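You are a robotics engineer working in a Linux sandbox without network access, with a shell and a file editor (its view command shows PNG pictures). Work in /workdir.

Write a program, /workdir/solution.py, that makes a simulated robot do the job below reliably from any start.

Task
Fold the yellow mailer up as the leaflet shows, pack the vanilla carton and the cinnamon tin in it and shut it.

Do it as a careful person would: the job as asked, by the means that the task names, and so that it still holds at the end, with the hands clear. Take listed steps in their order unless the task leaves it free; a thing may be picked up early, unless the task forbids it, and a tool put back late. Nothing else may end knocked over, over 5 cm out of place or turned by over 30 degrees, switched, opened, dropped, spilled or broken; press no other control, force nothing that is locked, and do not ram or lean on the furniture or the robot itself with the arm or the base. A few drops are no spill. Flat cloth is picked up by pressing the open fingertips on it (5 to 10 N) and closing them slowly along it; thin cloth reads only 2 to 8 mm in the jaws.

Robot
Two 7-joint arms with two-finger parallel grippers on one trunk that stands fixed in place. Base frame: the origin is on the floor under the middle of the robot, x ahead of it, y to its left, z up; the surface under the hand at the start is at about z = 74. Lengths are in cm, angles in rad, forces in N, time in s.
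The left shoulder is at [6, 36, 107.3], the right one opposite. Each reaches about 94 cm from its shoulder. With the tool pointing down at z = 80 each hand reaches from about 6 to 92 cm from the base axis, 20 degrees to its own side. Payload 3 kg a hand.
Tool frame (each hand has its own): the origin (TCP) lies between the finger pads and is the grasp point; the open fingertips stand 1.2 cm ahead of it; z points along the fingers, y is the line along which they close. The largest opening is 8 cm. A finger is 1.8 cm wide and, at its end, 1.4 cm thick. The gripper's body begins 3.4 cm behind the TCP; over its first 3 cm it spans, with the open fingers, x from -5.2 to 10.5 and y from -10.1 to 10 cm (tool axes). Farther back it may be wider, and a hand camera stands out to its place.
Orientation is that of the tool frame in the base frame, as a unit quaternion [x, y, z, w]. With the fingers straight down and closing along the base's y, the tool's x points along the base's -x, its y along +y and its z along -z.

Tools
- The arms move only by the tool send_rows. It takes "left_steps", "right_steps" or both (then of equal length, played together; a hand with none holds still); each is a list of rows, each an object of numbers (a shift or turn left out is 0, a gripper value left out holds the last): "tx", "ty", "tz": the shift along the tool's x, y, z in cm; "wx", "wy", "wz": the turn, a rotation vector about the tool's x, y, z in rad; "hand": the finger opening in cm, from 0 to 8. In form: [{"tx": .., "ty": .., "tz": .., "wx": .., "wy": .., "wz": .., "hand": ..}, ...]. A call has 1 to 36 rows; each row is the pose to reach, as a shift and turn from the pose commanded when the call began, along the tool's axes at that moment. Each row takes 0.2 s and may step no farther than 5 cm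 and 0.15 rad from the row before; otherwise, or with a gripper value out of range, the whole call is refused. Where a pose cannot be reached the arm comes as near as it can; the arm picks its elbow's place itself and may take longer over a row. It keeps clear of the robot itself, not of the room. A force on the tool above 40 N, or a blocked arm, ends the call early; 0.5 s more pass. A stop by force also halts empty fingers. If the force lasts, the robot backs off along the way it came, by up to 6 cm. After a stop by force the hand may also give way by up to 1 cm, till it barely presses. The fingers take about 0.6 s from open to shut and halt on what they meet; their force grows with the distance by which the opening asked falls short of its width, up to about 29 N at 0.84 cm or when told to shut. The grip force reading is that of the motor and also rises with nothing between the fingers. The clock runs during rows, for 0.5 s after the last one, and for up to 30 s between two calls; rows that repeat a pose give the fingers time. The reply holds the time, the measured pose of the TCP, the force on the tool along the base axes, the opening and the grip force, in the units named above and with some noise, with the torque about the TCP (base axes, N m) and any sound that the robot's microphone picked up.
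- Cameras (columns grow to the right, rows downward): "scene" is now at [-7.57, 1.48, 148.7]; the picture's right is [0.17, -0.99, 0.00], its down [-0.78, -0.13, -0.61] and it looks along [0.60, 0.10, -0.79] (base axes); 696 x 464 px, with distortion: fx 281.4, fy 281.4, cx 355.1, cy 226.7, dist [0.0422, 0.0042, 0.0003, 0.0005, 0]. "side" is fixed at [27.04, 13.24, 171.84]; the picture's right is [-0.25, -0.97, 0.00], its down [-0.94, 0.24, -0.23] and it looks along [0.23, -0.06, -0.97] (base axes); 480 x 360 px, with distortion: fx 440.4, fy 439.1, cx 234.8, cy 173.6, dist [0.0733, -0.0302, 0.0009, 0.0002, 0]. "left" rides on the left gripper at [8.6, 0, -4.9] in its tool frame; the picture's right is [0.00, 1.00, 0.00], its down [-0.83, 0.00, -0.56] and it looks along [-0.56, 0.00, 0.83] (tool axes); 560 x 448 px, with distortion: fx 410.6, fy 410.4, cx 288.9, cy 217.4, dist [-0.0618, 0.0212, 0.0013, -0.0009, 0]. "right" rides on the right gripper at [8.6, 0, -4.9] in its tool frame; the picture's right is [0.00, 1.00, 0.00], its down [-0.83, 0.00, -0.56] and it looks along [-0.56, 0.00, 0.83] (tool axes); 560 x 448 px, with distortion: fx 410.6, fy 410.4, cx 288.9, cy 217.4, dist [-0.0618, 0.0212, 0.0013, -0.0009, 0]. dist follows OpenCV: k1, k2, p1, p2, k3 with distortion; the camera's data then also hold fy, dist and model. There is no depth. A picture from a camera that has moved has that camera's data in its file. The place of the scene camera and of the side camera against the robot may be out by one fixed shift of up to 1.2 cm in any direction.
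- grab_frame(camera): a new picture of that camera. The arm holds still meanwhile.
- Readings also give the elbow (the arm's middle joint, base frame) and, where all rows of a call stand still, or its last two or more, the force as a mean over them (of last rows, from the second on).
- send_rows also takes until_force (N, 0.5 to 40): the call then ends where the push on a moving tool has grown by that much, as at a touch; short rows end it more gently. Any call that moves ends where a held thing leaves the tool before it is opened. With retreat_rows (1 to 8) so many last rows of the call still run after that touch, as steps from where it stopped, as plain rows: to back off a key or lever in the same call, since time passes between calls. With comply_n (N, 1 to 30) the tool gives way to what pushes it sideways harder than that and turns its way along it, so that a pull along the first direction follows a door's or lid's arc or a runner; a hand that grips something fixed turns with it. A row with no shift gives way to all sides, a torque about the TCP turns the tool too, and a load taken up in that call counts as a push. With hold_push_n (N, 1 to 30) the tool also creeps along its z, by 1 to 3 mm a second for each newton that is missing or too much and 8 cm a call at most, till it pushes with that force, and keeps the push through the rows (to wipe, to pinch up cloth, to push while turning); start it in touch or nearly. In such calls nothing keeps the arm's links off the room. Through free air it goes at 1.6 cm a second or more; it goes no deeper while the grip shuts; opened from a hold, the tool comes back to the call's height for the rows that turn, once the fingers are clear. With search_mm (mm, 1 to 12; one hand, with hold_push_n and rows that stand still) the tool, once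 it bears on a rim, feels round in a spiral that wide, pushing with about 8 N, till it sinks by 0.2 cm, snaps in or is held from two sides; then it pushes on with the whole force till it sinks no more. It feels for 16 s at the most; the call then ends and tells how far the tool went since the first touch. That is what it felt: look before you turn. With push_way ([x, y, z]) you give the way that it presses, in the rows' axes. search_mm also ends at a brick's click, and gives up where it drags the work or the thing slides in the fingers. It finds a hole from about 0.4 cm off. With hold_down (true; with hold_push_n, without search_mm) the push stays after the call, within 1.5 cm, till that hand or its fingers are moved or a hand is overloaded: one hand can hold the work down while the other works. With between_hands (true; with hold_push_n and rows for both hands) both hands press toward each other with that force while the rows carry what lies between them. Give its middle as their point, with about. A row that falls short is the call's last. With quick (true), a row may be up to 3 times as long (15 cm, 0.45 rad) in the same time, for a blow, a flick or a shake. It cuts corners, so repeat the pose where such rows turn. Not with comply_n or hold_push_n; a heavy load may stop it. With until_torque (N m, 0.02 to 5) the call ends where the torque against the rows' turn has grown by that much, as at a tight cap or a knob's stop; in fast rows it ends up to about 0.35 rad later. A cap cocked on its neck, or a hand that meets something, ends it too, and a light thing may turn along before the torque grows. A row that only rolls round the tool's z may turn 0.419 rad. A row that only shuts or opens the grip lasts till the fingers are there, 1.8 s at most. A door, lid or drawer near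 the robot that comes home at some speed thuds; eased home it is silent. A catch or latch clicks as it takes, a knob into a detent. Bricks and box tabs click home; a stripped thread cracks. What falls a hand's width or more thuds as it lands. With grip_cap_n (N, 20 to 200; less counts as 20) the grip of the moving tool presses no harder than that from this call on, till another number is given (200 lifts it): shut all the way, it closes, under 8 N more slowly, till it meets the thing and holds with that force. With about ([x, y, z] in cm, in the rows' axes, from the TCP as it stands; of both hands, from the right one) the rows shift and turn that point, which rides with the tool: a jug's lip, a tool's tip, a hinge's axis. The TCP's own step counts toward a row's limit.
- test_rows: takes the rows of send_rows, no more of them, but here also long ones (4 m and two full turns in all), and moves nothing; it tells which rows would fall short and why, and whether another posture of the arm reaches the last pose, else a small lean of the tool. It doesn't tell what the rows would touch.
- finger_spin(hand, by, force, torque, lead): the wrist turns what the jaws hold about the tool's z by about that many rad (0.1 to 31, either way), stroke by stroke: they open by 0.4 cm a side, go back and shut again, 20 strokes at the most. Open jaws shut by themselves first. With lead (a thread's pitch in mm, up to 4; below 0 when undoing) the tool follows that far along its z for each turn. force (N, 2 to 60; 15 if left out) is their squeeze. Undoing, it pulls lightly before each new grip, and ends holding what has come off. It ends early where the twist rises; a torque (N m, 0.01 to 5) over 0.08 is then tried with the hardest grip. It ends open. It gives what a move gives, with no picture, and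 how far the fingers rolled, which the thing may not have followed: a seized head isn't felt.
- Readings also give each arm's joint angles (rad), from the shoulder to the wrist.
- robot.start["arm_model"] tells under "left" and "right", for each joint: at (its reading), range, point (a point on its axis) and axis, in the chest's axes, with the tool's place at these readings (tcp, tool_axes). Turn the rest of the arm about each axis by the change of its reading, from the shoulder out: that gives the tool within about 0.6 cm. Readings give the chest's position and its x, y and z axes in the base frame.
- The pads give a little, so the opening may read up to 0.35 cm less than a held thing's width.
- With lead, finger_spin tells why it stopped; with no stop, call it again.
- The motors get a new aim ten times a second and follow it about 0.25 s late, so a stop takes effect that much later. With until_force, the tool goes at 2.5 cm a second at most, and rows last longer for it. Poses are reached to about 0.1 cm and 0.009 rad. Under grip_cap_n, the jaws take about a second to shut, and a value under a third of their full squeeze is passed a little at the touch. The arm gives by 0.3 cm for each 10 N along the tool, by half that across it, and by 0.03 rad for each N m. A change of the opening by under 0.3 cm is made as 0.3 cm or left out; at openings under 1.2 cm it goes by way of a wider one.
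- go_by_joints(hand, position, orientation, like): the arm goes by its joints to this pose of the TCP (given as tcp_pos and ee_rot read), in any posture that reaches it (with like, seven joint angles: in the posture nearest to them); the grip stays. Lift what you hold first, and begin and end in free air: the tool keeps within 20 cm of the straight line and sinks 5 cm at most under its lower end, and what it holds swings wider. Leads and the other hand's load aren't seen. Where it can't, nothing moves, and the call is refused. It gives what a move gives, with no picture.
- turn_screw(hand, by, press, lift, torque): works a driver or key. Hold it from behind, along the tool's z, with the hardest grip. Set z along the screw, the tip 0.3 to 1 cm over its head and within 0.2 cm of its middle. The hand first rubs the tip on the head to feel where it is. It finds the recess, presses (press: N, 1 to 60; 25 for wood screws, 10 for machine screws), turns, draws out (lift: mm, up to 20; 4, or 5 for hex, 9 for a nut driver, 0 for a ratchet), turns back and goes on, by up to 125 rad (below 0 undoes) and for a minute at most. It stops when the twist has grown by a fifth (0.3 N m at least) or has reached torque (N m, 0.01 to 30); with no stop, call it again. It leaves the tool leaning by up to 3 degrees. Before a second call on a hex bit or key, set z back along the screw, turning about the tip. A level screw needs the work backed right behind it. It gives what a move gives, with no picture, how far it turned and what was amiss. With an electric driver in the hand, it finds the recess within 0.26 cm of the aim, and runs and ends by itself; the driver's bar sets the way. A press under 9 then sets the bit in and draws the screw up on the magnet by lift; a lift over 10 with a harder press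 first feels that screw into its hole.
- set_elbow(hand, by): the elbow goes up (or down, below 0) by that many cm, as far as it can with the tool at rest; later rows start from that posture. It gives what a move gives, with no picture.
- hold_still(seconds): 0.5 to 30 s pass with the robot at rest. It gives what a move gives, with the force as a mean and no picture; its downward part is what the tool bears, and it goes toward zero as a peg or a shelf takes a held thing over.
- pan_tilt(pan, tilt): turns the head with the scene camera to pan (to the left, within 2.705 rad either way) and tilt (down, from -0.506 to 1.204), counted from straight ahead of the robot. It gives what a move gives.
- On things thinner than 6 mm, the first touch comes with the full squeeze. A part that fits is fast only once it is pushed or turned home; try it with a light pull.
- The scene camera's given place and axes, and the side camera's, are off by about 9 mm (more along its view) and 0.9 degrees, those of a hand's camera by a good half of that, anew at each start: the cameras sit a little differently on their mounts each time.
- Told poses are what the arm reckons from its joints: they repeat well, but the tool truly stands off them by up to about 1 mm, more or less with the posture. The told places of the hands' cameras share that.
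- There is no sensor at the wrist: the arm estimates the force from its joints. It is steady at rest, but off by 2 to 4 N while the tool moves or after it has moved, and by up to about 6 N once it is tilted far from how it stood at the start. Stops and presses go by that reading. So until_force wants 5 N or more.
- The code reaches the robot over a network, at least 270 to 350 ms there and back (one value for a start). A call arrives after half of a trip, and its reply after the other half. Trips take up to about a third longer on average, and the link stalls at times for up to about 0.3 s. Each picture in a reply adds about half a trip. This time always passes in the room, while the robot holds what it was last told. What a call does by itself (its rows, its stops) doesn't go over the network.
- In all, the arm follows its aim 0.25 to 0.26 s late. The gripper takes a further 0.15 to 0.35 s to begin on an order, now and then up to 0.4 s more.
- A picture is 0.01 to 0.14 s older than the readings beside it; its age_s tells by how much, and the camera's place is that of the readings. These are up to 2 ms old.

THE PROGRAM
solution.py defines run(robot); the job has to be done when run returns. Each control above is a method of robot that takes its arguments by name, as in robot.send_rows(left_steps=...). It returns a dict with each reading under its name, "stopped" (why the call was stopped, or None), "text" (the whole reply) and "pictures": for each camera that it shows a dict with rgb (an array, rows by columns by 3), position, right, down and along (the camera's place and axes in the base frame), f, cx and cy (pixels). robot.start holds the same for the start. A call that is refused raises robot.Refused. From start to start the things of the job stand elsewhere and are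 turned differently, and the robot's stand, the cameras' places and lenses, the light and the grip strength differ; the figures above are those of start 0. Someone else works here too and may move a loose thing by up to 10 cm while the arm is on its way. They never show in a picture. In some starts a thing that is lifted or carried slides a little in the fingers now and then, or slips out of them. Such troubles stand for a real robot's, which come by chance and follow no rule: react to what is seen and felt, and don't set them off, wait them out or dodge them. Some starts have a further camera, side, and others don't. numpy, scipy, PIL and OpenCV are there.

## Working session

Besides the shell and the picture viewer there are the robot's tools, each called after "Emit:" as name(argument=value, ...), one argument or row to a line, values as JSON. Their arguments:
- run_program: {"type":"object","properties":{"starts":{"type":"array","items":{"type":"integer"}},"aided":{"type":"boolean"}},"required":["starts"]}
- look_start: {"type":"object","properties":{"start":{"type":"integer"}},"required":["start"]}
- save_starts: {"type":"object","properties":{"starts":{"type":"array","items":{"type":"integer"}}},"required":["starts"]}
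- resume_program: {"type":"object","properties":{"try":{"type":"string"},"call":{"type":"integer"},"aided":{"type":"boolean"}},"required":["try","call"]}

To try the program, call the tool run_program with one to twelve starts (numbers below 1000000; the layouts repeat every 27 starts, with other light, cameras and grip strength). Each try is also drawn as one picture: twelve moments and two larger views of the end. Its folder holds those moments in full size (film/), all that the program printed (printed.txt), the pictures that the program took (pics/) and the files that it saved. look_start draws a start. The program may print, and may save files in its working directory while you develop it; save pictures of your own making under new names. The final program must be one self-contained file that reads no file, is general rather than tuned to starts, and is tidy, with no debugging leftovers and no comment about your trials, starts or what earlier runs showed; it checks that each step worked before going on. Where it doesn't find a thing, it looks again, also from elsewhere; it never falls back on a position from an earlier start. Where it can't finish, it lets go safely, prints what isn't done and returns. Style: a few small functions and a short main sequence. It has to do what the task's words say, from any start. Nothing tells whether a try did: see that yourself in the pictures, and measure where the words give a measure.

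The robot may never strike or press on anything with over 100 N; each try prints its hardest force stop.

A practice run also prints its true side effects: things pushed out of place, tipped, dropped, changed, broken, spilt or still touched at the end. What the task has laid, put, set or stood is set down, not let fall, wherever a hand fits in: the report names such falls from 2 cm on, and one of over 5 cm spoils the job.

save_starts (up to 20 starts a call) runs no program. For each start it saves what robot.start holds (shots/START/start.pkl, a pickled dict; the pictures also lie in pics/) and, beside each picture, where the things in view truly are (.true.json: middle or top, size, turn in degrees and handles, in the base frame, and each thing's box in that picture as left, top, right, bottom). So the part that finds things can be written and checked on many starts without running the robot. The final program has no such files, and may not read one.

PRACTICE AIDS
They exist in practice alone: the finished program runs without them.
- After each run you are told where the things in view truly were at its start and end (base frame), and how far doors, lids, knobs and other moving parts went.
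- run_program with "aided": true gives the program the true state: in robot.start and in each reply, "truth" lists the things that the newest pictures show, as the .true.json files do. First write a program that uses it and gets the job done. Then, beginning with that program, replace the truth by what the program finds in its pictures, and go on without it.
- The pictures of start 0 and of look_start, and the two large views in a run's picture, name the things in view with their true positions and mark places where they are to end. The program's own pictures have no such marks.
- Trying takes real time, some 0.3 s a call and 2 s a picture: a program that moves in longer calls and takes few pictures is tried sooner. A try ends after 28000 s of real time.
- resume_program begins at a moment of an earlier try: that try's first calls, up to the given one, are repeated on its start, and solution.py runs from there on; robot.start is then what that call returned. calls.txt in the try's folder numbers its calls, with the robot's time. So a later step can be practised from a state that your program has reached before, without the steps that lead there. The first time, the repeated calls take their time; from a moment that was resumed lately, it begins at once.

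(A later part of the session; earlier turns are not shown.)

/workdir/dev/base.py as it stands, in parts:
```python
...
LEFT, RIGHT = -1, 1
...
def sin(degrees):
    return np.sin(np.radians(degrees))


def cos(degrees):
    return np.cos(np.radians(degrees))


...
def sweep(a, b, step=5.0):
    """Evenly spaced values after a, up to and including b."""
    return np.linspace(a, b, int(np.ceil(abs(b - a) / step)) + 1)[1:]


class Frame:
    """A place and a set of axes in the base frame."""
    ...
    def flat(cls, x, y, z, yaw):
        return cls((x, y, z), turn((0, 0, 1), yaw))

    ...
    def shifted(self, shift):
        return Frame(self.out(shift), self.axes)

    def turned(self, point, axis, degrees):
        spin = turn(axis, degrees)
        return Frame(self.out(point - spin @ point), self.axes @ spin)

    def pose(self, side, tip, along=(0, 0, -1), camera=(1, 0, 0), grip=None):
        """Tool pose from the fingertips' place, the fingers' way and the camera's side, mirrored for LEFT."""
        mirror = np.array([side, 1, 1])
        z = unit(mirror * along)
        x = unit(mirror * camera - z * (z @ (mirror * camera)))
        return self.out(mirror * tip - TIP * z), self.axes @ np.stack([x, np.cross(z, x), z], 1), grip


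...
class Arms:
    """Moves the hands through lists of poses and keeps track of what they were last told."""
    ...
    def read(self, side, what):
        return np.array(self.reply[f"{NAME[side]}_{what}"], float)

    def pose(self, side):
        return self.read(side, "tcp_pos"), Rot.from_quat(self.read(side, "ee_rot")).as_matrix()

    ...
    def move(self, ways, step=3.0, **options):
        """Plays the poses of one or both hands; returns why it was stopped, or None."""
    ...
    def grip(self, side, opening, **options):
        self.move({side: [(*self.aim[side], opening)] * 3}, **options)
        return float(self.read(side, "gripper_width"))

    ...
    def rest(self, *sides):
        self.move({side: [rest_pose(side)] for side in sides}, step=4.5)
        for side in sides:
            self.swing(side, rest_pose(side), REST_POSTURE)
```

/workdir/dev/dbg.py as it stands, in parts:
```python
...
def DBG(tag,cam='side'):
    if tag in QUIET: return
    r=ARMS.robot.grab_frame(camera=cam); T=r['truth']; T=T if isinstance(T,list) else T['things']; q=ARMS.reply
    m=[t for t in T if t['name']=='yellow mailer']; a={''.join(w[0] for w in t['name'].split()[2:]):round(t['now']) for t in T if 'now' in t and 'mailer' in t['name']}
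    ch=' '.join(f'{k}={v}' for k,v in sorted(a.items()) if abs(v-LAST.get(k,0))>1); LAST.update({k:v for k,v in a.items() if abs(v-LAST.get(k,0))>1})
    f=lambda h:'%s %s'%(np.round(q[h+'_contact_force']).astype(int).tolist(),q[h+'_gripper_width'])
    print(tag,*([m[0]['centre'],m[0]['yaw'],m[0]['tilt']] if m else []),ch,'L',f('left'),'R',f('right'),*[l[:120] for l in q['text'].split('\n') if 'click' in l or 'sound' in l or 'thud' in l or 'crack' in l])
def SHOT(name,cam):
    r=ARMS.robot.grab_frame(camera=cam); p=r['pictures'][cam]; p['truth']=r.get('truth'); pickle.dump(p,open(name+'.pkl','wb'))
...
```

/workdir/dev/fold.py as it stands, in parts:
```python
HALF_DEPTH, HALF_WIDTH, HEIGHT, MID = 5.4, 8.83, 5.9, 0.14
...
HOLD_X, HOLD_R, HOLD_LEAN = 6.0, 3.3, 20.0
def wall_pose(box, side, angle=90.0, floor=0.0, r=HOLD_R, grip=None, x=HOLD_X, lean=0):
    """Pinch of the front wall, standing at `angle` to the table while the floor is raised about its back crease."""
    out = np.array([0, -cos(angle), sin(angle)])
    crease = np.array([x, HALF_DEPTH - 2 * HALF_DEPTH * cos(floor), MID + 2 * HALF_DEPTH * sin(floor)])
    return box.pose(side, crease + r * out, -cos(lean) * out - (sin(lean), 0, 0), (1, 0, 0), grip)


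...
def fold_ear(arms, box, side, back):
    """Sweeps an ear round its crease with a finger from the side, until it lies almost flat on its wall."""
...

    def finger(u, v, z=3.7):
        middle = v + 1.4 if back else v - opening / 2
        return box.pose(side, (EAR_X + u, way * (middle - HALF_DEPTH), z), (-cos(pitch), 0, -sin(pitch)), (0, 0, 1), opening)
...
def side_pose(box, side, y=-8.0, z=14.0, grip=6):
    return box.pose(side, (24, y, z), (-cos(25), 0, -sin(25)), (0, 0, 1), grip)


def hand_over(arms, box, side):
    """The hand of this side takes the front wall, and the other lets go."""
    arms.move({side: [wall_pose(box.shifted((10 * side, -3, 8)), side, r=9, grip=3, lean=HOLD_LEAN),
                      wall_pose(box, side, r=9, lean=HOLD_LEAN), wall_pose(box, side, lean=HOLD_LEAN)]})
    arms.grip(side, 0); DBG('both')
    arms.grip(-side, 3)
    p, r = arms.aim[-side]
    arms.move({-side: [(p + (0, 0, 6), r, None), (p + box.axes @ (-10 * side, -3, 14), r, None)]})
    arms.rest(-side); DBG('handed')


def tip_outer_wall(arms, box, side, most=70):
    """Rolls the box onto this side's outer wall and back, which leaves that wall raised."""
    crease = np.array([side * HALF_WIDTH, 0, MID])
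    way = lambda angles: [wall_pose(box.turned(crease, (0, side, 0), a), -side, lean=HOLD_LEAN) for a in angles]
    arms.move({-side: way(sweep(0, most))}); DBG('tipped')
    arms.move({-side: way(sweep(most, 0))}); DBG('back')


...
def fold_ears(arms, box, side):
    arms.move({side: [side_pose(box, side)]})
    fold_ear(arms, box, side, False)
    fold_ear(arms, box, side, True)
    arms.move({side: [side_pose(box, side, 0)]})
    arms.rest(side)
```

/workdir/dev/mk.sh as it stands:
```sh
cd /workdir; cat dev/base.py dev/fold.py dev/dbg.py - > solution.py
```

```bash
cd /workdir; tail -60 solution.py
```

```text
    """One finger keeps the outer wall upright while the other rolls the inner wall over and down to its slots."""
    def clamp(x, z, tilt, opening, y=-0.6):
        middle = (x - opening / 2 * cos(tilt), y, z + opening / 2 * sin(tilt))
        return box.pose(side, middle, (-sin(tilt), 0, -cos(tilt)), (0, -1, 0), opening)

    def lift(angle, r, tilt, opening):
        x, z = HALF_WIDTH + r * cos(angle), r * sin(angle)
        return clamp(x + opening * cos(tilt), z - opening * sin(tilt), tilt, opening)
    arms.move({side: [clamp(28, 14, 45, 0), clamp(25, 5, 45, 0), clamp(19.3, 3.6, 45, 0)]}); DBG('under')
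    arms.move({side: [lift(a, 10.3, 50, np.interp(a, (30, 60), (0, 6))) for a in sweep(25, 85)]}); DBG('raised')
    arms.move({side: [clamp(9.2, 5.0, 52, 6)]}, step=1); DBG('45')
    arms.move({side: [clamp(9.1, 4.8, t, np.interp(t, (20, 52), (4.5, 6))) for t in sweep(52, 20)]}); DBG('90')
    arms.move({side: [clamp(9.1, 3.0, 0, 4.3)]}, step=1); DBG('135')
    arms.move({side: [clamp(9.1, np.interp(w, (2, 4.3), (1.9, 3)), 0, w) for w in sweep(4.3, 1.5, 0.4)]}); DBG('170')
    arms.move({side: [clamp(8.49, 1.9, 0, 0)] * 4}); DBG('shut')
    arms.grip(side, 3)
    arms.move({side: [clamp(10, 9, 0, 3), clamp(20, 16, 0, 3)]})
    arms.rest(side); DBG('out')


def fold_ears(arms, box, side):
    arms.move({side: [side_pose(box, side)]})
    fold_ear(arms, box, side, False)
    fold_ear(arms, box, side, True)
    arms.move({side: [side_pose(box, side, 0)]})
    arms.rest(side)
import pickle
ARMS=None; QUIET=(); LAST={}
def DBG(tag,cam='side'):
    if tag in QUIET: return
    r=ARMS.robot.grab_frame(camera=cam); T=r['truth']; T=T if isinstance(T,list) else T['things']; q=ARMS.reply
    m=[t for t in T if t['name']=='yellow mailer']; a={''.join(w[0] for w in t['name'].split()[2:]):round(t['now']) for t in T if 'now' in t and 'mailer' in t['name']}
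    ch=' '.join(f'{k}={v}' for k,v in sorted(a.items()) if abs(v-LAST.get(k,0))>1); LAST.update({k:v for k,v in a.items() if abs(v-LAST.get(k,0))>1})
    f=lambda h:'%s %s'%(np.round(q[h+'_contact_force']).astype(int).tolist(),q[h+'_gripper_width'])
    print(tag,*([m[0]['centre'],m[0]['yaw'],m[0]['tilt']] if m else []),ch,'L',f('left'),'R',f('right'),*[l[:120] for l in q['text'].split('\n') if 'click' in l or 'sound' in l or 'thud' in l or 'crack' in l])
def SHOT(name,cam):
    r=ARMS.robot.grab_frame(camera=cam); p=r['pictures'][cam]; p['truth']=r.get('truth'); pickle.dump(p,open(name+'.pkl','wb'))
def TRUTH(name,cam='scene'):
    T=ARMS.robot.grab_frame(camera=cam)['truth']; T=T if isinstance(T,list) else T['things']
    return [t for t in T if t['name']==name][0]
def PARK(side,name,to):
    t=TRUTH(name,'side'); print(t['centre'],t['yaw']); yaw=(t['yaw']+90)%180-90
    g=lambda x,y,z,yaw,grip=None:Frame.flat(x,y,74,yaw).pose(RIGHT,(0,0,z),camera=(1,0,0),grip=grip)
    x,y=t['centre'][:2]; ARMS.move({side:[g(x,y,12,yaw,7),g(x,y,0.4,yaw)]}); print(ARMS.grip(side,0,grip_cap_n=20))
    ARMS.move({side:[g(x,y,6,yaw),g(*to,6,0),g(*to,0.4,0)]}); ARMS.grip(side,7,grip_cap_n=200); ARMS.move({side:[g(*to,15,0)]})
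def run(robot):
    global ARMS,QUIET
    ARMS=arms=Arms(robot); pl=Frame.flat(52,-2,74,-90)
    f=lambda x,y,z:pl.pose(RIGHT,(x,y,z),(-cos(19),0,-sin(19)),(0,0,1),0)
    arms.move({RIGHT:[f(12,10,3.7),f(20,10,3.7),side_pose(pl,RIGHT,10,grip=0)]},step=1); DBG('away')
    r=4.0
    def free(a):
        arms.move({LEFT:[wall_pose(pl,LEFT,b,r=r) for b in sweep(a,55)]}); arms.grip(LEFT,5); DBG('rest'); LAST.pop('fw',0); arms.move({LEFT:[wall_pose(pl,LEFT,55,r=r)]}); arms.grip(LEFT,0)
    up=lambda a,b:arms.move({LEFT:[wall_pose(pl,LEFT,c,r=r) for c in sweep(a,b)]})
    free(70); up(55,100); free(100)
    up(55,100); robot.hold_still(seconds=30); DBG('30s'); free(100)
    up(55,100); robot.hold_still(seconds=30); robot.hold_still(seconds=30); robot.hold_still(seconds=30); free(100)
    up(55,100)
    for k in range(5): up(100,50); up(50,100)
    DBG('cycled'); free(100)
```

Emit:
resume_program(
  try="022_start22",
  call=68,
  aided=true,
)

```text
start 22: the program ran to its end; ended at 389 s after 47 calls; force stops 1, the hardest at 40 N; side effects: gift mailer front is still touched; picture: runs/023_start22/film.png
truly, at the start (base frame, cm): yellow mailer middle [51.7, -6.1, 74.1], turned -86.0 degrees; vanilla carton middle [58.1, 21.1, 74.8], turned 19.0 degrees; yellow mailer inside top [52.1, -6.1, 74.3], turned -86.0 degrees; cinnamon tin middle [72.9, -24.5, 74.8], turned -99.0 degrees; yellow mailer left inner wall middle [50.4, 12.2, 74.1], turned to 0.0 degrees (shut 90.0, open 0.0); yellow mailer left wall top middle [50.7, 9.0, 74.1], turned to 0.0 degrees (shut 90.0, open 0.0); yellow mailer right inner wall middle [52.9, -24.4, 74.1], turned to 0.0 degrees (shut 90.0, open 0.0); yellow mailer left back ear middle [59.1, 5.3, 74.1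], turned to 0.0 degrees (shut 90.0, open 0.0); yellow mailer right wall top middle [52.7, -21.1, 74.1], turned to 0.0 degrees (shut 90.0, open 0.0); yellow mailer left outer wall middle [50.9, 5.7, 74.1], turned to -0.0 degrees (shut 90.0, open 0.0); yellow mailer right back ear middle [60.6, -16.4, 74.1], turned to 0.0 degrees (shut 90.0, open 0.0); yellow mailer right outer wall middle [52.4, -17.9, 74.1], turned to -0.0 degrees (shut 90.0, open 0.0); yellow mailer left lid wing middle [67.6, 4.9, 74.1], turned to 0.0 degrees (shut 90.0, open 0.0); yellow mailer right lid wing middle [68.9, -14.8, 74.1], turned to 0.0 degrees (shut 90.0, open 0.0); yellow mailer left front ear middle [42.7, 4.2, 74.1], turned to -0.0 degrees (shut 90.0, open 0.0); yellow mailer right front ear middle [44.2, -17.5, 74.1], turned to -0.0 degrees (shut 90.0, open 0.0)
truly, at the end (base frame, cm): yellow mailer middle [52.9, -1.9, 74.2], turned -91.0 degrees; vanilla carton middle [74.0, 24.0, 74.8], turned 0.0 degrees; yellow mailer inside top [53.3, -2.0, 74.3], turned -91.0 degrees; cinnamon tin middle [72.9, -24.5, 74.8], turned -99.0 degrees; yellow mailer left front ear middle [45.9, 9.1, 76.3], turned to -0.0 degrees (shut 90.0, open 0.0); yellow mailer front wall middle [45.6, -1.8, 76.3], turned to 48.7 degrees (shut 90.0, open 0.0); yellow mailer left outer wall middle [53.2, 9.9, 74.2], turned to 0.2 degrees (shut 90.0, open 0.0); yellow mailer left wall top middle [53.3, 13.1, 74.2], turned to -0.1 degrees (shut 90.0, open 0.0); yellow mailer right lid wing middle [61.0, -12.0, 85.0], turned to -0.5 degrees (shut 90.0, open 0.0); yellow mailer left back ear middle [59.3, 8.8, 76.9], turned to 0.8 degrees (shut 90.0, open 0.0); yellow mailer left inner wall middle [53.4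, 16.4, 74.2], turned to -0.0 degrees (shut 90.0, open 0.0); yellow mailer back wall middle [59.1, -2.1, 77.0], turned to 75.3 degrees (shut 90.0, open 0.0); yellow mailer right front ear middle [45.4, -12.6, 76.2], turned to -0.6 degrees (shut 90.0, open 0.0); yellow mailer right inner wall middle [52.5, -20.3, 74.2], turned to 0.1 degrees (shut 90.0, open 0.0); yellow mailer right back ear middle [58.8, -13.0, 76.9], turned to -1.1 degrees (shut 90.0, open 0.0); yellow mailer left lid wing middle [61.4, 7.7, 85.0], turned to 0.1 degrees (shut 90.0, open 0.0)
truly, parts that move: yellow mailer left inner wall turns from 90 (shut) to 0 (open) degrees: 0 at the start, 0 to 0 on the way, -0 at the end; yellow mailer left wall top turns from 90 (shut) to 0 (open) degrees: 0 at the start, -0.1 to 0 on the way, -0.1 at the end; yellow mailer right inner wall turns from 90 (shut) to 0 (open) degrees: 0 at the start, 0 to 0.1 on the way, 0.1 at the end; yellow mailer left back ear turns from 90 (shut) to 0 (open) degrees: 0 at the start, -4.6 to 0.8 on the way, 0.8 at the end; yellow mailer right wall top turns from 90 (shut) to 0 (open) degrees: 0 at the start, 0 to 0.9 on the way, 0.9 at the end; yellow mailer left outer wall turns from 90 (shut) to 0 (open) degrees: -0 at the start, -3.3 to 1.1 on the way, 0.2 at the end; yellow mailer right back ear turns from 90 (shut) to 0 (open) degrees: 0 at the start, -8.1 to 20.4 on the way, -1.1 at the end; yellow mailer right outer wall turns from 90 (shut) to 0 (open) degrees: -0 at the start, -3.3 to 0.1 on the way, 0.1 at the end
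away [52.0, -1.8, 74.3] -89.0 1 bw=80 fw=70 L [0, 0, 2] 0.25 R [-1, 3, -1] 0.0
rest [52.9, -2.4, 75.2] -91.0 9 bw=78 fw=51 L [0, 0, 0] 5.01 R [-1, 3, -1] 0.0
rest [52.2, -2.2, 74.2] -91.0 0 bw=76 fw=51 L [0, -1, 2] 4.98 R [-1, 4, 1] 0.0
30s [51.8, -2.3, 74.2] -92.0 0 fw=99 L [-1, 2, 5] 0.25 R [-2, 3, 1] 0.0
rest [52.1, -2.2, 74.1] -91.0 0 fw=54 L [0, 0, 1] 4.96 R [-2, 4, 0] 0.0
rest [51.9, -2.2, 74.2] -91.0 0 fw=52 L [0, 1, 2] 4.98 R [-2, 3, 0] 0.0
cycled [51.8, -2.0, 74.2] -91.0 0 fw=99 L [1, 1, 6] 0.25 R [0, 2, 1] 0.0
rest [53.1, -2.0, 74.2] -92.0 0 fw=52 L [2, 0, 1] 5.01 R [-1, 2, 1] 0.0
```

```bash
cd /workdir
cat runs/022_start22/printed.txt | tail -12; sed -n 38,44p runs/021_start22/calls.txt | cut -c1-150
python - <<'E'
import re
s=open('dev/fold.py').read()
a=s.index('def fold_ears(')
s=s[:a]
s=s.replace('''def hand_over(arms, box, side):
    """The hand of this side takes the front wall, and the other lets go."""
    arms.move({side: [wall_pose(box.shifted((10 * side, -3, 8)), side, r=9, grip=3, lean=HOLD_LEAN),
                      wall_pose(box, side, r=9, lean=HOLD_LEAN), wall_pose(box, side, lean=HOLD_LEAN)]})
    arms.grip(side, 0); DBG('both')
''','''def hand_over(arms, box, side, hold):
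    """The hand of this side takes the front wall, and the other lets go."""
    over = dict(hold, r=9)
    arms.move({side: [wall_pose(box.shifted((10 * side, -3, 8)), side, grip=3, **over),
                      wall_pose(box, side, **over), wall_pose(box, side, **hold)]}, step=2)
    arms.grip(side, 0); DBG('both')
''')
s=s.replace('''def tip_outer_wall(arms, box, side, most=70):''','''def tip_outer_wall(arms, box, side, hold, most=55):''')
s=s.replace("-side, lean=HOLD_LEAN) for a in angles]","-side, **hold) for a in angles]")
s+='''def fold_ears(arms, box, side, front=True, back=True, angle=90):
    arms.move({side: [side_pose(box, side)]})
    if front:
        fold_ear(arms, box.turned(np.array([0, -HALF_DEPTH, MID]), (1, 0, 0), 90 - angle), side, False)
    if back:
        fold_ear(arms, box, side, True)
    arms.move({side: [side_pose(box, side, 0)]})
    arms.rest(side)


def trap_back_wall(arms, box, side, hold, angle=91.5):
    """This side's hand pushes the back wall upright, and the holder's body comes down on the far back ear."""
    finger = lambda x, y, z=4.7: box.pose(side, (x, y + 5.4, z), (-cos(19), 0, -sin(19)), (0, 0, 1), 8)
    arms.move({side: [side_pose(box, side, 8, grip=8), finger(18, 10, 9), finger(12, 10), finger(7.3, 10)]}); DBG('behind')
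    arms.move({side: [finger(7.3, HALF_DEPTH + MID)]}, step=0.7); DBG('pushed')
    arms.move({-side: [wall_pose(box, -side, **dict(hold, angle=a)) for a in sweep(hold["angle"], angle, 1)]}); DBG('trapped')
    arms.move({side: [finger(7.3, 8), finger(14, 8), finger(20, 8, 10), side_pose(box, side, 0, 16)]}); DBG('left')
    arms.rest(side)
'''
open('dev/fold.py','w').write(s)
E
sh dev/mk.sh <<'E'
def run(robot):
    global ARMS,QUIET
    ARMS=arms=Arms(robot); pl=Frame.flat(52,-2,74,-90); QUIET=('ear0','ear1')
    fold_ears(arms,pl,RIGHT,front=False)
    arms.move({LEFT:[wall_pose(pl,LEFT,85)]})
    hold=dict(angle=85,x=8.49,r=1.7)
    over = dict(hold, r=9)
    arms.move({RIGHT: [wall_pose(pl.shifted((10, -3, 8)), RIGHT, grip=3, **over), wall_pose(pl, RIGHT, **over), wall_pose(pl, RIGHT, **hold)]}, step=2); DBG('over')
    for r in (1.5,1.35,1.2,1.1,1.0,0.9,0.8,0.7):
        arms.move({RIGHT:[wall_pose(pl,RIGHT,**dict(hold,r=r))]*3}); f=arms.read(RIGHT,'contact_force'); print(r,f,arms.read(RIGHT,'tcp_pos'))
        if f[2]>10: break
    DBG('touch'); SHOT('a','scene')
E
```

```text
again [54.5, -6.1, 77.9] -89.0 148  L [4, 2, 15] 0.28 R [-3, 1, 8] 8.01
90 [49.9, -6.2, 79.5] -90.0 92 bw=93 fw=16 l=0 lbe=1 L [1, -1, 19] 0.25 R [1, -1, 0] 8.01
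air [53.8, -1.9, 80.6] -90.0 55 bw=71 fw=-8 L [0, 0, 1] 0.25 R [0, -1, 0] 8.01
down [51.7, -2.0, 74.2] -90.0 0 fw=90 low=0 row=0 L [-2, 5, 25] 0.25 R [2, 0, 0] 8.01
lifted [51.0, -1.8, 76.7] -90.0 28 fw=63 L [0, -1, 0] 0.25 R [1, -1, 0] 8.01
pitched [51.1, -1.9, 76.7] -90.0 28 fw=93 L [0, -1, 1] 0.25 R [0, -2, 0] 8.01
  ! 158.4 'stopped in row 10 (left hand): the force on the tool passed ['stopped in row 10 (left hand): the force on the tool passed its limit at 40 N (the readings are from after the stop); the commanded pose is now the measured one']
down [51.7, -2.0, 74.2] -90.0 0 fw=90 L [0, 1, 1] 0.25 R [0, 0, 1] 8.01
push [52.2, -1.3, 74.2] -88.0 0 bw=91 fw=70 l=-4 rbe=20 rlw=2 L [0, 6, 1] 0.25 R [2, -2, 9] 0.0
free [52.2, -1.3, 74.2] -88.0 0 bw=80 l=-1 rbe=-5 rlw=-1 L [-1, 6, 1] 0.25 R [-2, -4, 5] 0.0
push [52.0, -1.5, 74.2] -88.0 0 bw=100 rbe=18 L [-3, 6, 2] 0.25 R [5, -2, 4] 0.0
free [52.2, -1.4, 74.2] -88.0 0 bw=84 rbe=-9 L [1, 4, 1] 0.25 R [-2, -2, 6] 0.0
38 91.2 s go_by_joints
39 93.7 s send_rows
40 94.1 s grab_frame
41 97.7 s send_rows
42 98.1 s grab_frame
43 101.9 s send_rows
44 104.1 s send_rows
```

Emit:
resume_program(
  try="021_start22",
  call=41,
  aided=true,
)

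```text
start 22: the program ran to its end; ended at 138 s after 21 calls; force stops 0; side effects: gift mailer front is still touched; picture: runs/024_start22/film.png
truly, at the start (base frame, cm): yellow mailer middle [51.7, -6.1, 74.1], turned -86.0 degrees; vanilla carton middle [58.1, 21.1, 74.8], turned 19.0 degrees; yellow mailer inside top [52.1, -6.1, 74.3], turned -86.0 degrees; cinnamon tin middle [72.9, -24.5, 74.8], turned -99.0 degrees; yellow mailer left inner wall middle [50.4, 12.2, 74.1], turned to 0.0 degrees (shut 90.0, open 0.0); yellow mailer left wall top middle [50.7, 9.0, 74.1], turned to 0.0 degrees (shut 90.0, open 0.0); yellow mailer right inner wall middle [52.9, -24.4, 74.1], turned to 0.0 degrees (shut 90.0, open 0.0); yellow mailer left back ear middle [59.1, 5.3, 74.1], turned to 0.0 degrees (shut 90.0, open 0.0); yellow mailer right wall top middle [52.7, -21.1, 74.1], turned to 0.0 degrees (shut 90.0, open 0.0); yellow mailer left outer wall middle [50.9, 5.7, 74.1], turned to -0.0 degrees (shut 90.0, open 0.0); yellow mailer right back ear middle [60.6, -16.4, 74.1], turned to 0.0 degrees (shut 90.0, open 0.0); yellow mailer right outer wall middle [52.4, -17.9, 74.1], turned to -0.0 degrees (shut 90.0, open 0.0); yellow mailer left lid wing middle [67.6, 4.9, 74.1], turned to 0.0 degrees (shut 90.0, open 0.0); yellow mailer right lid wing middle [68.9, -14.8, 74.1], turned to 0.0 degrees (shut 90.0, open 0.0); yellow mailer left front ear middle [42.7, 4.2, 74.1], turned to -0.0 degrees (shut 90.0, open 0.0); yellow mailer right front ear middle [44.2, -17.5, 74.1], turned to -0.0 degrees (shut 90.0, open 0.0)
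truly, at the end (base frame, cm): yellow mailer middle [52.0, -1.8, 74.1], turned -90.0 degrees; vanilla carton middle [74.0, 24.0, 74.8], turned 0.0 degrees; yellow mailer inside top [52.4, -1.8, 74.3], turned -90.0 degrees; cinnamon tin middle [72.9, -24.5, 74.8], turned -99.0 degrees; yellow mailer right front ear middle [46.7, -12.6, 77.0], turned to 9.4 degrees (shut 90.0, open 0.0); yellow mailer left front ear middle [46.3, 9.1, 77.0], turned to 0.0 degrees (shut 90.0, open 0.0); yellow mailer front wall middle [46.3, -1.8, 77.1], turned to 84.8 degrees (shut 90.0, open 0.0); yellow mailer right outer wall middle [52.0, -13.6, 74.2], turned to 0.1 degrees (shut 90.0, open 0.0); yellow mailer right wall top middle [52.0, -16.9, 74.2], turned to 0.9 degrees (shut 90.0, open 0.0); yellow mailer left outer wall middle [52.0, 10.0, 74.2], turned to 0.4 degrees (shut 90.0, open 0.0); yellow mailer right back ear middle [56.5, -10.9, 77.7], turned to 76.1 degrees (shut 90.0, open 0.0); yellow mailer right inner wall middle [52.0, -20.1, 74.3], turned to 0.7 degrees (shut 90.0, open 0.0); yellow mailer left wall top middle [52.0, 13.3, 74.2], turned to -0.1 degrees (shut 90.0, open 0.0); yellow mailer left back ear middle [58.6, 9.1, 76.7], turned to -0.0 degrees (shut 90.0, open 0.0); yellow mailer back wall middle [58.7, -1.8, 76.8], turned to 64.4 degrees (shut 90.0, open 0.0); yellow mailer left inner wall middle [52.0, 16.5, 74.2], turned to -0.0 degrees (shut 90.0, open 0.0)
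truly, parts that move: yellow mailer left inner wall turns from 90 (shut) to 0 (open) degrees: 0 at the start, 0 to 0 on the way, -0 at the end; yellow mailer left wall top turns from 90 (shut) to 0 (open) degrees: 0 at the start, -0.1 to 0 on the way, -0.1 at the end; yellow mailer right inner wall turns from 90 (shut) to 0 (open) degrees: 0 at the start, 0 to 0.8 on the way, 0.7 at the end; yellow mailer left back ear turns from 90 (shut) to 0 (open) degrees: 0 at the start, -2.4 to 0 on the way, -0 at the end; yellow mailer right wall top turns from 90 (shut) to 0 (open) degrees: 0 at the start, 0 to 1 on the way, 0.9 at the end; yellow mailer left outer wall turns from 90 (shut) to 0 (open) degrees: -0 at the start, -3.2 to 0.7 on the way, 0.4 at the end; yellow mailer right back ear turns from 90 (shut) to 0 (open) degrees: 0 at the start, 0 to 144.3 on the way, 76.1 at the end; yellow mailer right outer wall turns from 90 (shut) to 0 (open) degrees: -0 at the start, -2.9 to 0.2 on the way, 0.1 at the end
ear2 [51.8, -1.1, 74.2] -91.0 0 bw=55 fw=90 rbe=144 rfe=32 rlw=2 L [-6, 26, 5] 0.25 R [7, -19, 2] 0.0
ear3 [51.9, -1.9, 74.3] -91.0 1 bw=64 rbe=76 rfe=9 L [0, 0, -1] 0.25 R [0, 4, 0] 0.0
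over [52.0, -1.8, 74.2] -90.0 0 fw=84 L [0, -1, 1] 0.25 R [0, -1, 1] 3.05
1.5 [ 0.7 -0.6  1.8] [ 46.31 -10.48  76.81]
1.35 [-0.3 -0.8  0.6] [ 46.41 -10.51  76.71]
1.2 [-0.1 -0.9  4.6] [ 46.43 -10.51  76.61]
1.1 [-0.8 -2.2  7.2] [ 46.44 -10.5   76.61]
1.0 [-1.  -2.7  9.8] [ 46.44 -10.49  76.6 ]
0.9 [-1.7 -3.4 12.3] [ 46.45 -10.48  76.6 ]
touch [52.0, -1.8, 74.2] -90.0 0  L [0, 0, -1] 0.25 R [-2, -3, 12] 3.05
```

```bash
cd /workdir
sh dev/mk.sh <<'E'
def run(robot):
    global ARMS,QUIET
    ARMS=arms=Arms(robot); pl=Frame.flat(52,-2,74,-90); QUIET=('ear0','ear1')
    arms.move({LEFT:[wall_pose(pl,LEFT,a) for a in sweep(90,58)]})
    fold_ears(arms,pl,RIGHT,front=False)
    arms.move({LEFT:[wall_pose(pl,LEFT,a) for a in sweep(58,85)]})
    hold=dict(angle=85,x=8.49,r=1.3)
    hand_over(arms,pl,RIGHT,hold)
    fold_ears(arms,pl,LEFT,angle=85)
    tip_outer_wall(arms,pl,LEFT,hold)
    trap_back_wall(arms,pl,LEFT,hold); DBG('held'); SHOT('a','scene')
E
```

```text
(no output)
```

Emit:
resume_program(
  try="021_start22",
  call=41,
  aided=true,
)

```text
start 22: the program ran to its end; ended at 206 s after 52 calls; force stops 1, the hardest at 41 N; side effects: gift mailer front is still touched; gift mailer right front ear is still touched; picture: runs/025_start22/film.png
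truly, at the start (base frame, cm): yellow mailer middle [51.7, -6.1, 74.1], turned -86.0 degrees; vanilla carton middle [58.1, 21.1, 74.8], turned 19.0 degrees; yellow mailer inside top [52.1, -6.1, 74.3], turned -86.0 degrees; cinnamon tin middle [72.9, -24.5, 74.8], turned -99.0 degrees; yellow mailer left inner wall middle [50.4, 12.2, 74.1], turned to 0.0 degrees (shut 90.0, open 0.0); yellow mailer left wall top middle [50.7, 9.0, 74.1], turned to 0.0 degrees (shut 90.0, open 0.0); yellow mailer right inner wall middle [52.9, -24.4, 74.1], turned to 0.0 degrees (shut 90.0, open 0.0); yellow mailer left back ear middle [59.1, 5.3, 74.1], turned to 0.0 degrees (shut 90.0, open 0.0); yellow mailer right wall top middle [52.7, -21.1, 74.1], turned to 0.0 degrees (shut 90.0, open 0.0); yellow mailer left outer wall middle [50.9, 5.7, 74.1], turned to -0.0 degrees (shut 90.0, open 0.0); yellow mailer right back ear middle [60.6, -16.4, 74.1], turned to 0.0 degrees (shut 90.0, open 0.0); yellow mailer right outer wall middle [52.4, -17.9, 74.1], turned to -0.0 degrees (shut 90.0, open 0.0); yellow mailer left lid wing middle [67.6, 4.9, 74.1], turned to 0.0 degrees (shut 90.0, open 0.0); yellow mailer right lid wing middle [68.9, -14.8, 74.1], turned to 0.0 degrees (shut 90.0, open 0.0); yellow mailer left front ear middle [42.7, 4.2, 74.1], turned to -0.0 degrees (shut 90.0, open 0.0); yellow mailer right front ear middle [44.2, -17.5, 74.1], turned to -0.0 degrees (shut 90.0, open 0.0)
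truly, at the end (base frame, cm): yellow mailer middle [51.8, -1.4, 74.5], turned -89.0 degrees; vanilla carton middle [74.0, 24.0, 74.8], turned 0.0 degrees; yellow mailer inside top [52.2, -1.4, 74.7], turned -89.0 degrees; cinnamon tin middle [72.9, -24.5, 74.8], turned -99.0 degrees; yellow mailer right front ear middle [46.6, -12.5, 76.9], turned to -1.2 degrees (shut 90.0, open 0.0); yellow mailer right outer wall middle [52.1, -13.2, 74.1], turned to 2.6 degrees (shut 90.0, open 0.0); yellow mailer right wall top middle [52.1, -16.4, 74.2], turned to 1.3 degrees (shut 90.0, open 0.0); yellow mailer front wall middle [46.4, -1.6, 77.5], turned to 90.7 degrees (shut 90.0, open 0.0); yellow mailer right back ear middle [56.0, -10.1, 77.6], turned to 84.7 degrees (shut 90.0, open 0.0); yellow mailer right inner wall middle [52.2, -19.7, 74.3], turned to 1.1 degrees (shut 90.0, open 0.0); yellow mailer back wall middle [58.1, -1.4, 77.4], turned to 72.0 degrees (shut 90.0, open 0.0); yellow mailer right lid wing middle [60.8, -11.5, 84.8], turned to 1.3 degrees (shut 90.0, open 0.0); yellow mailer lid middle [60.7, -1.7, 85.1], turned to -0.1 degrees (shut 90.0, open 0.0); yellow mailer left front ear middle [46.9, 9.1, 77.8], turned to 17.6 degrees (shut 90.0, open 0.0); yellow mailer left back ear middle [55.6, 7.3, 78.3], turned to 83.5 degrees (shut 90.0, open 0.0); yellow mailer left outer wall middle [51.5, 10.4, 75.1], turned to 0.3 degrees (shut 90.0, open 0.0)
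truly, parts that move: yellow mailer left inner wall turns from 90 (shut) to 0 (open) degrees: 0 at the start, 0 to 1.2 on the way, 1.2 at the end; yellow mailer left wall top turns from 90 (shut) to 0 (open) degrees: 0 at the start, -0.1 to 10.3 on the way, 10.3 at the end; yellow mailer right inner wall turns from 90 (shut) to 0 (open) degrees: 0 at the start, 0 to 1.1 on the way, 1.1 at the end; yellow mailer left back ear turns from 90 (shut) to 0 (open) degrees: 0 at the start, 0 to 153.2 on the way, 83.5 at the end; yellow mailer right wall top turns from 90 (shut) to 0 (open) degrees: 0 at the start, 0 to 3.3 on the way, 1.3 at the end; yellow mailer left outer wall turns from 90 (shut) to 0 (open) degrees: -0 at the start, -0.2 to 6 on the way, 0.3 at the end; yellow mailer right back ear turns from 90 (shut) to 0 (open) degrees: 0 at the start, 0 to 160.3 on the way, 84.7 at the end; yellow mailer right outer wall turns from 90 (shut) to 0 (open) degrees: -0 at the start, -5.2 to 2.7 on the way, 2.6 at the end
ear2 [52.1, -1.7, 74.4] -89.0 1 bw=65 fw=58 rbe=160 rfe=-2 L [2, 1, 0] 0.25 R [-4, 3, 0] 0.0
ear3 [52.0, -1.8, 74.2] -89.0 0 rbe=85 L [0, 1, 0] 0.25 R [-1, 5, 1] 0.0
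both [51.9, -1.8, 74.2] -90.0 0 bw=67 fw=85 rfe=0 L [-2, 1, 1] 0.25 R [0, -1, 1] 0.28
handed [52.0, -1.8, 74.2] -90.0 0  L [-1, 0, 0] 2.97 R [-1, 1, 1] 0.28
  ! 148.6 'stopped in row 8 (left hand): the force on the tool passed  ['stopped in row 8 (left hand): the force on the tool passed its limit at 41 N (the readings are from after the stop); the commanded pose is now the measured one']
ear2 [53.7, -4.4, 74.4] -103.0 1 lfe=2 rfe=14 row=2 L [3, 30, 0] 5.94 R [-7, -31, 6] 0.42
ear3 [52.0, -1.9, 74.2] -90.0 1 lfe=0 rfe=0 L [-4, -3, -1] 5.96 R [0, -2, 0] 0.28
ear2 [52.0, -2.7, 74.4] -89.0 3 bw=47 lbe=153 lfe=39 llw=7 rfe=-2 L [2, 22, 3] 0.0 R [-4, -28, 4] 0.28
ear3 [51.6, -1.6, 74.2] -88.0 1 fw=83 lbe=84 lfe=17 llw=1 L [-3, -4, -2] 0.0 R [0, -2, 1] 0.31
tipped [52.4, 3.9, 82.7] -94.0 38 bw=63 fw=81 low=6 rfe=5 L [0, 0, 0] 6.02 R [-1, -6, 12] 0.31
back [51.9, -1.3, 74.6] -89.0 3 fw=84 low=0 rfe=0 L [1, 0, 0] 6.02 R [1, 0, 10] 0.28
behind [51.8, -1.3, 74.6] -89.0 3  L [-4, -2, 0] 8.01 R [1, 2, 11] 0.28
pushed [51.8, -1.3, 74.5] -89.0 3 bw=90 L [-3, -3, 0] 7.98 R [0, 0, 11] 0.28
trapped [51.8, -1.3, 74.6] -89.0 3 fw=90 rfe=-2 L [-3, -3, -1] 7.98 R [-1, 1, 10] 0.28
left [51.8, -1.4, 74.5] -89.0 3 bw=72 lwt=10 L [-3, -2, -2] 5.99 R [-1, 0, 8] 0.28
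held [51.8, -1.4, 74.5] -89.0 3  L [1, 1, -1] 5.99 R [-1, 0, 9] 0.28
```

View /workdir/runs/025_start22/film.png

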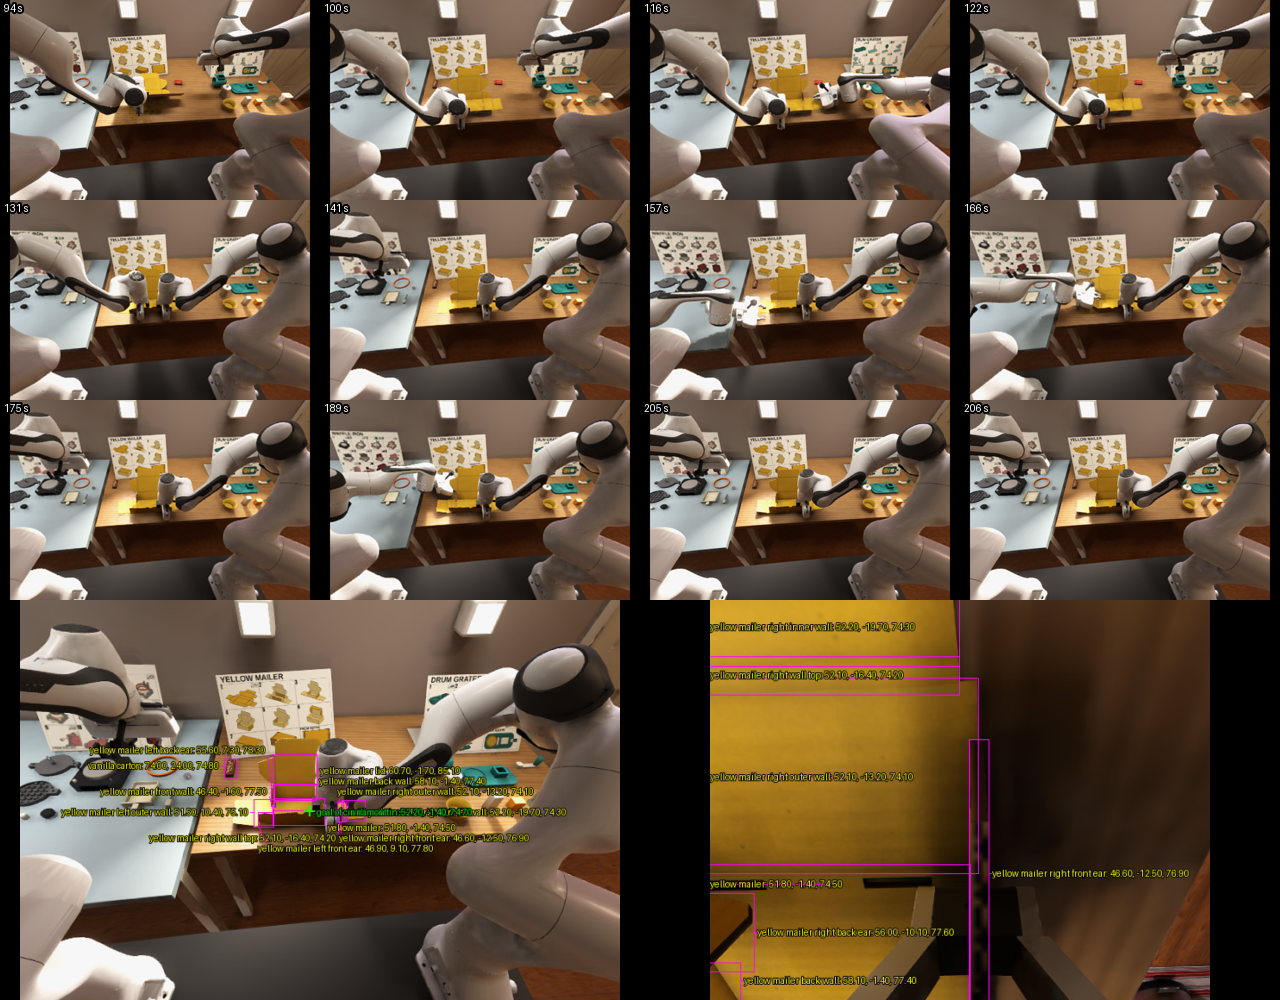

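```bash
cd /workdir; cat runs/025_start22/calls.txt | sed -n 41,100p | tr '\n' ';' ; ls runs/025_start22/pics | tr '\n' ' '
```

```text
41 97.7 s send_rows;42 100.0 s send_rows;43 103.7 s send_rows;44 106.7 s send_rows;45 109.2 s send_rows;46 111.5 s send_rows;47 112.0 s grab_frame;48 115.6 s send_rows;49 116.0 s grab_frame;50 118.0 s send_rows;51 121.8 s send_rows;52 122.9 s go_by_joints;53 125.0 s send_rows;54 131.0 s send_rows;55 132.9 s send_rows;56 133.2 s grab_frame;57 135.2 s send_rows;58 137.5 s send_rows;59 140.9 s send_rows;60 142.0 s go_by_joints;61 142.4 s grab_frame;62 146.2 s send_rows;63 148.6 s send_rows;64 151.3 s send_rows;65 153.3 s send_rows;66 153.7 s grab_frame;67 156.9 s send_rows;68 157.3 s grab_frame;69 160.3 s send_rows;70 162.8 s send_rows;71 165.1 s send_rows;72 165.5 s grab_frame;73 169.2 s send_rows;74 169.6 s grab_frame;75 171.6 s send_rows;76 175.4 s send_rows;77 176.5 s go_by_joints;78 179.5 s send_rows;79 179.9 s grab_frame;80 183.2 s send_rows;81 183.6 s grab_frame;82 189.2 s send_rows;83 189.6 s grab_frame;84 192.0 s send_rows;85 192.4 s grab_frame;86 194.8 s send_rows;87 195.2 s grab_frame;88 198.9 s send_rows;89 199.3 s grab_frame;90 203.2 s send_rows;91 204.3 s go_by_joints;92 204.6 s grab_frame;93 205.2 s grab_frame;069_side.json 069_side.png 072_side.json 072_side.png 081_side.json 081_side.png 087_side.json 087_side.png 093_side.json 093_side.png 096_side.json 096_side.png 100_side.json 100_side.png 103_side.json 103_side.png 109_side.json 109_side.png 111_side.json 111_side.png 114_side.json 114_side.png 116_side.json 116_side.png 118_side.json 118_side.png 120_side.json 120_side.png 124_side.json 124_side.png 125_scene.json 125_scene.png 
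```

```bash
cd /workdir; python - <<'E'
s=open('dev/fold.py').read()
s=s.replace("box.turned(np.array([0, -HALF_DEPTH, MID]), (1, 0, 0), 90 - angle), side, False)","box.shifted((0, -4 * cos(angle), 0)), side, False)")
s=s.replace("def finger(u, v, z=3.7):","def finger(u, v, z=4.0):")
open('dev/fold.py','w').write(s)
E
sh dev/mk.sh <<'E'
def run(robot):
    global ARMS,QUIET
    ARMS=arms=Arms(robot); pl=Frame.flat(52,-2,74,-90); QUIET=('ear0','ear1')
    hold=dict(angle=85,x=8.49,r=1.3)
    fold_ears(arms,pl,LEFT,angle=85)
    tip_outer_wall(arms,pl,LEFT,hold)
    trap_back_wall(arms,pl,LEFT,hold); DBG('held'); SHOT('a','scene')
E
```

```text
(no output)
```

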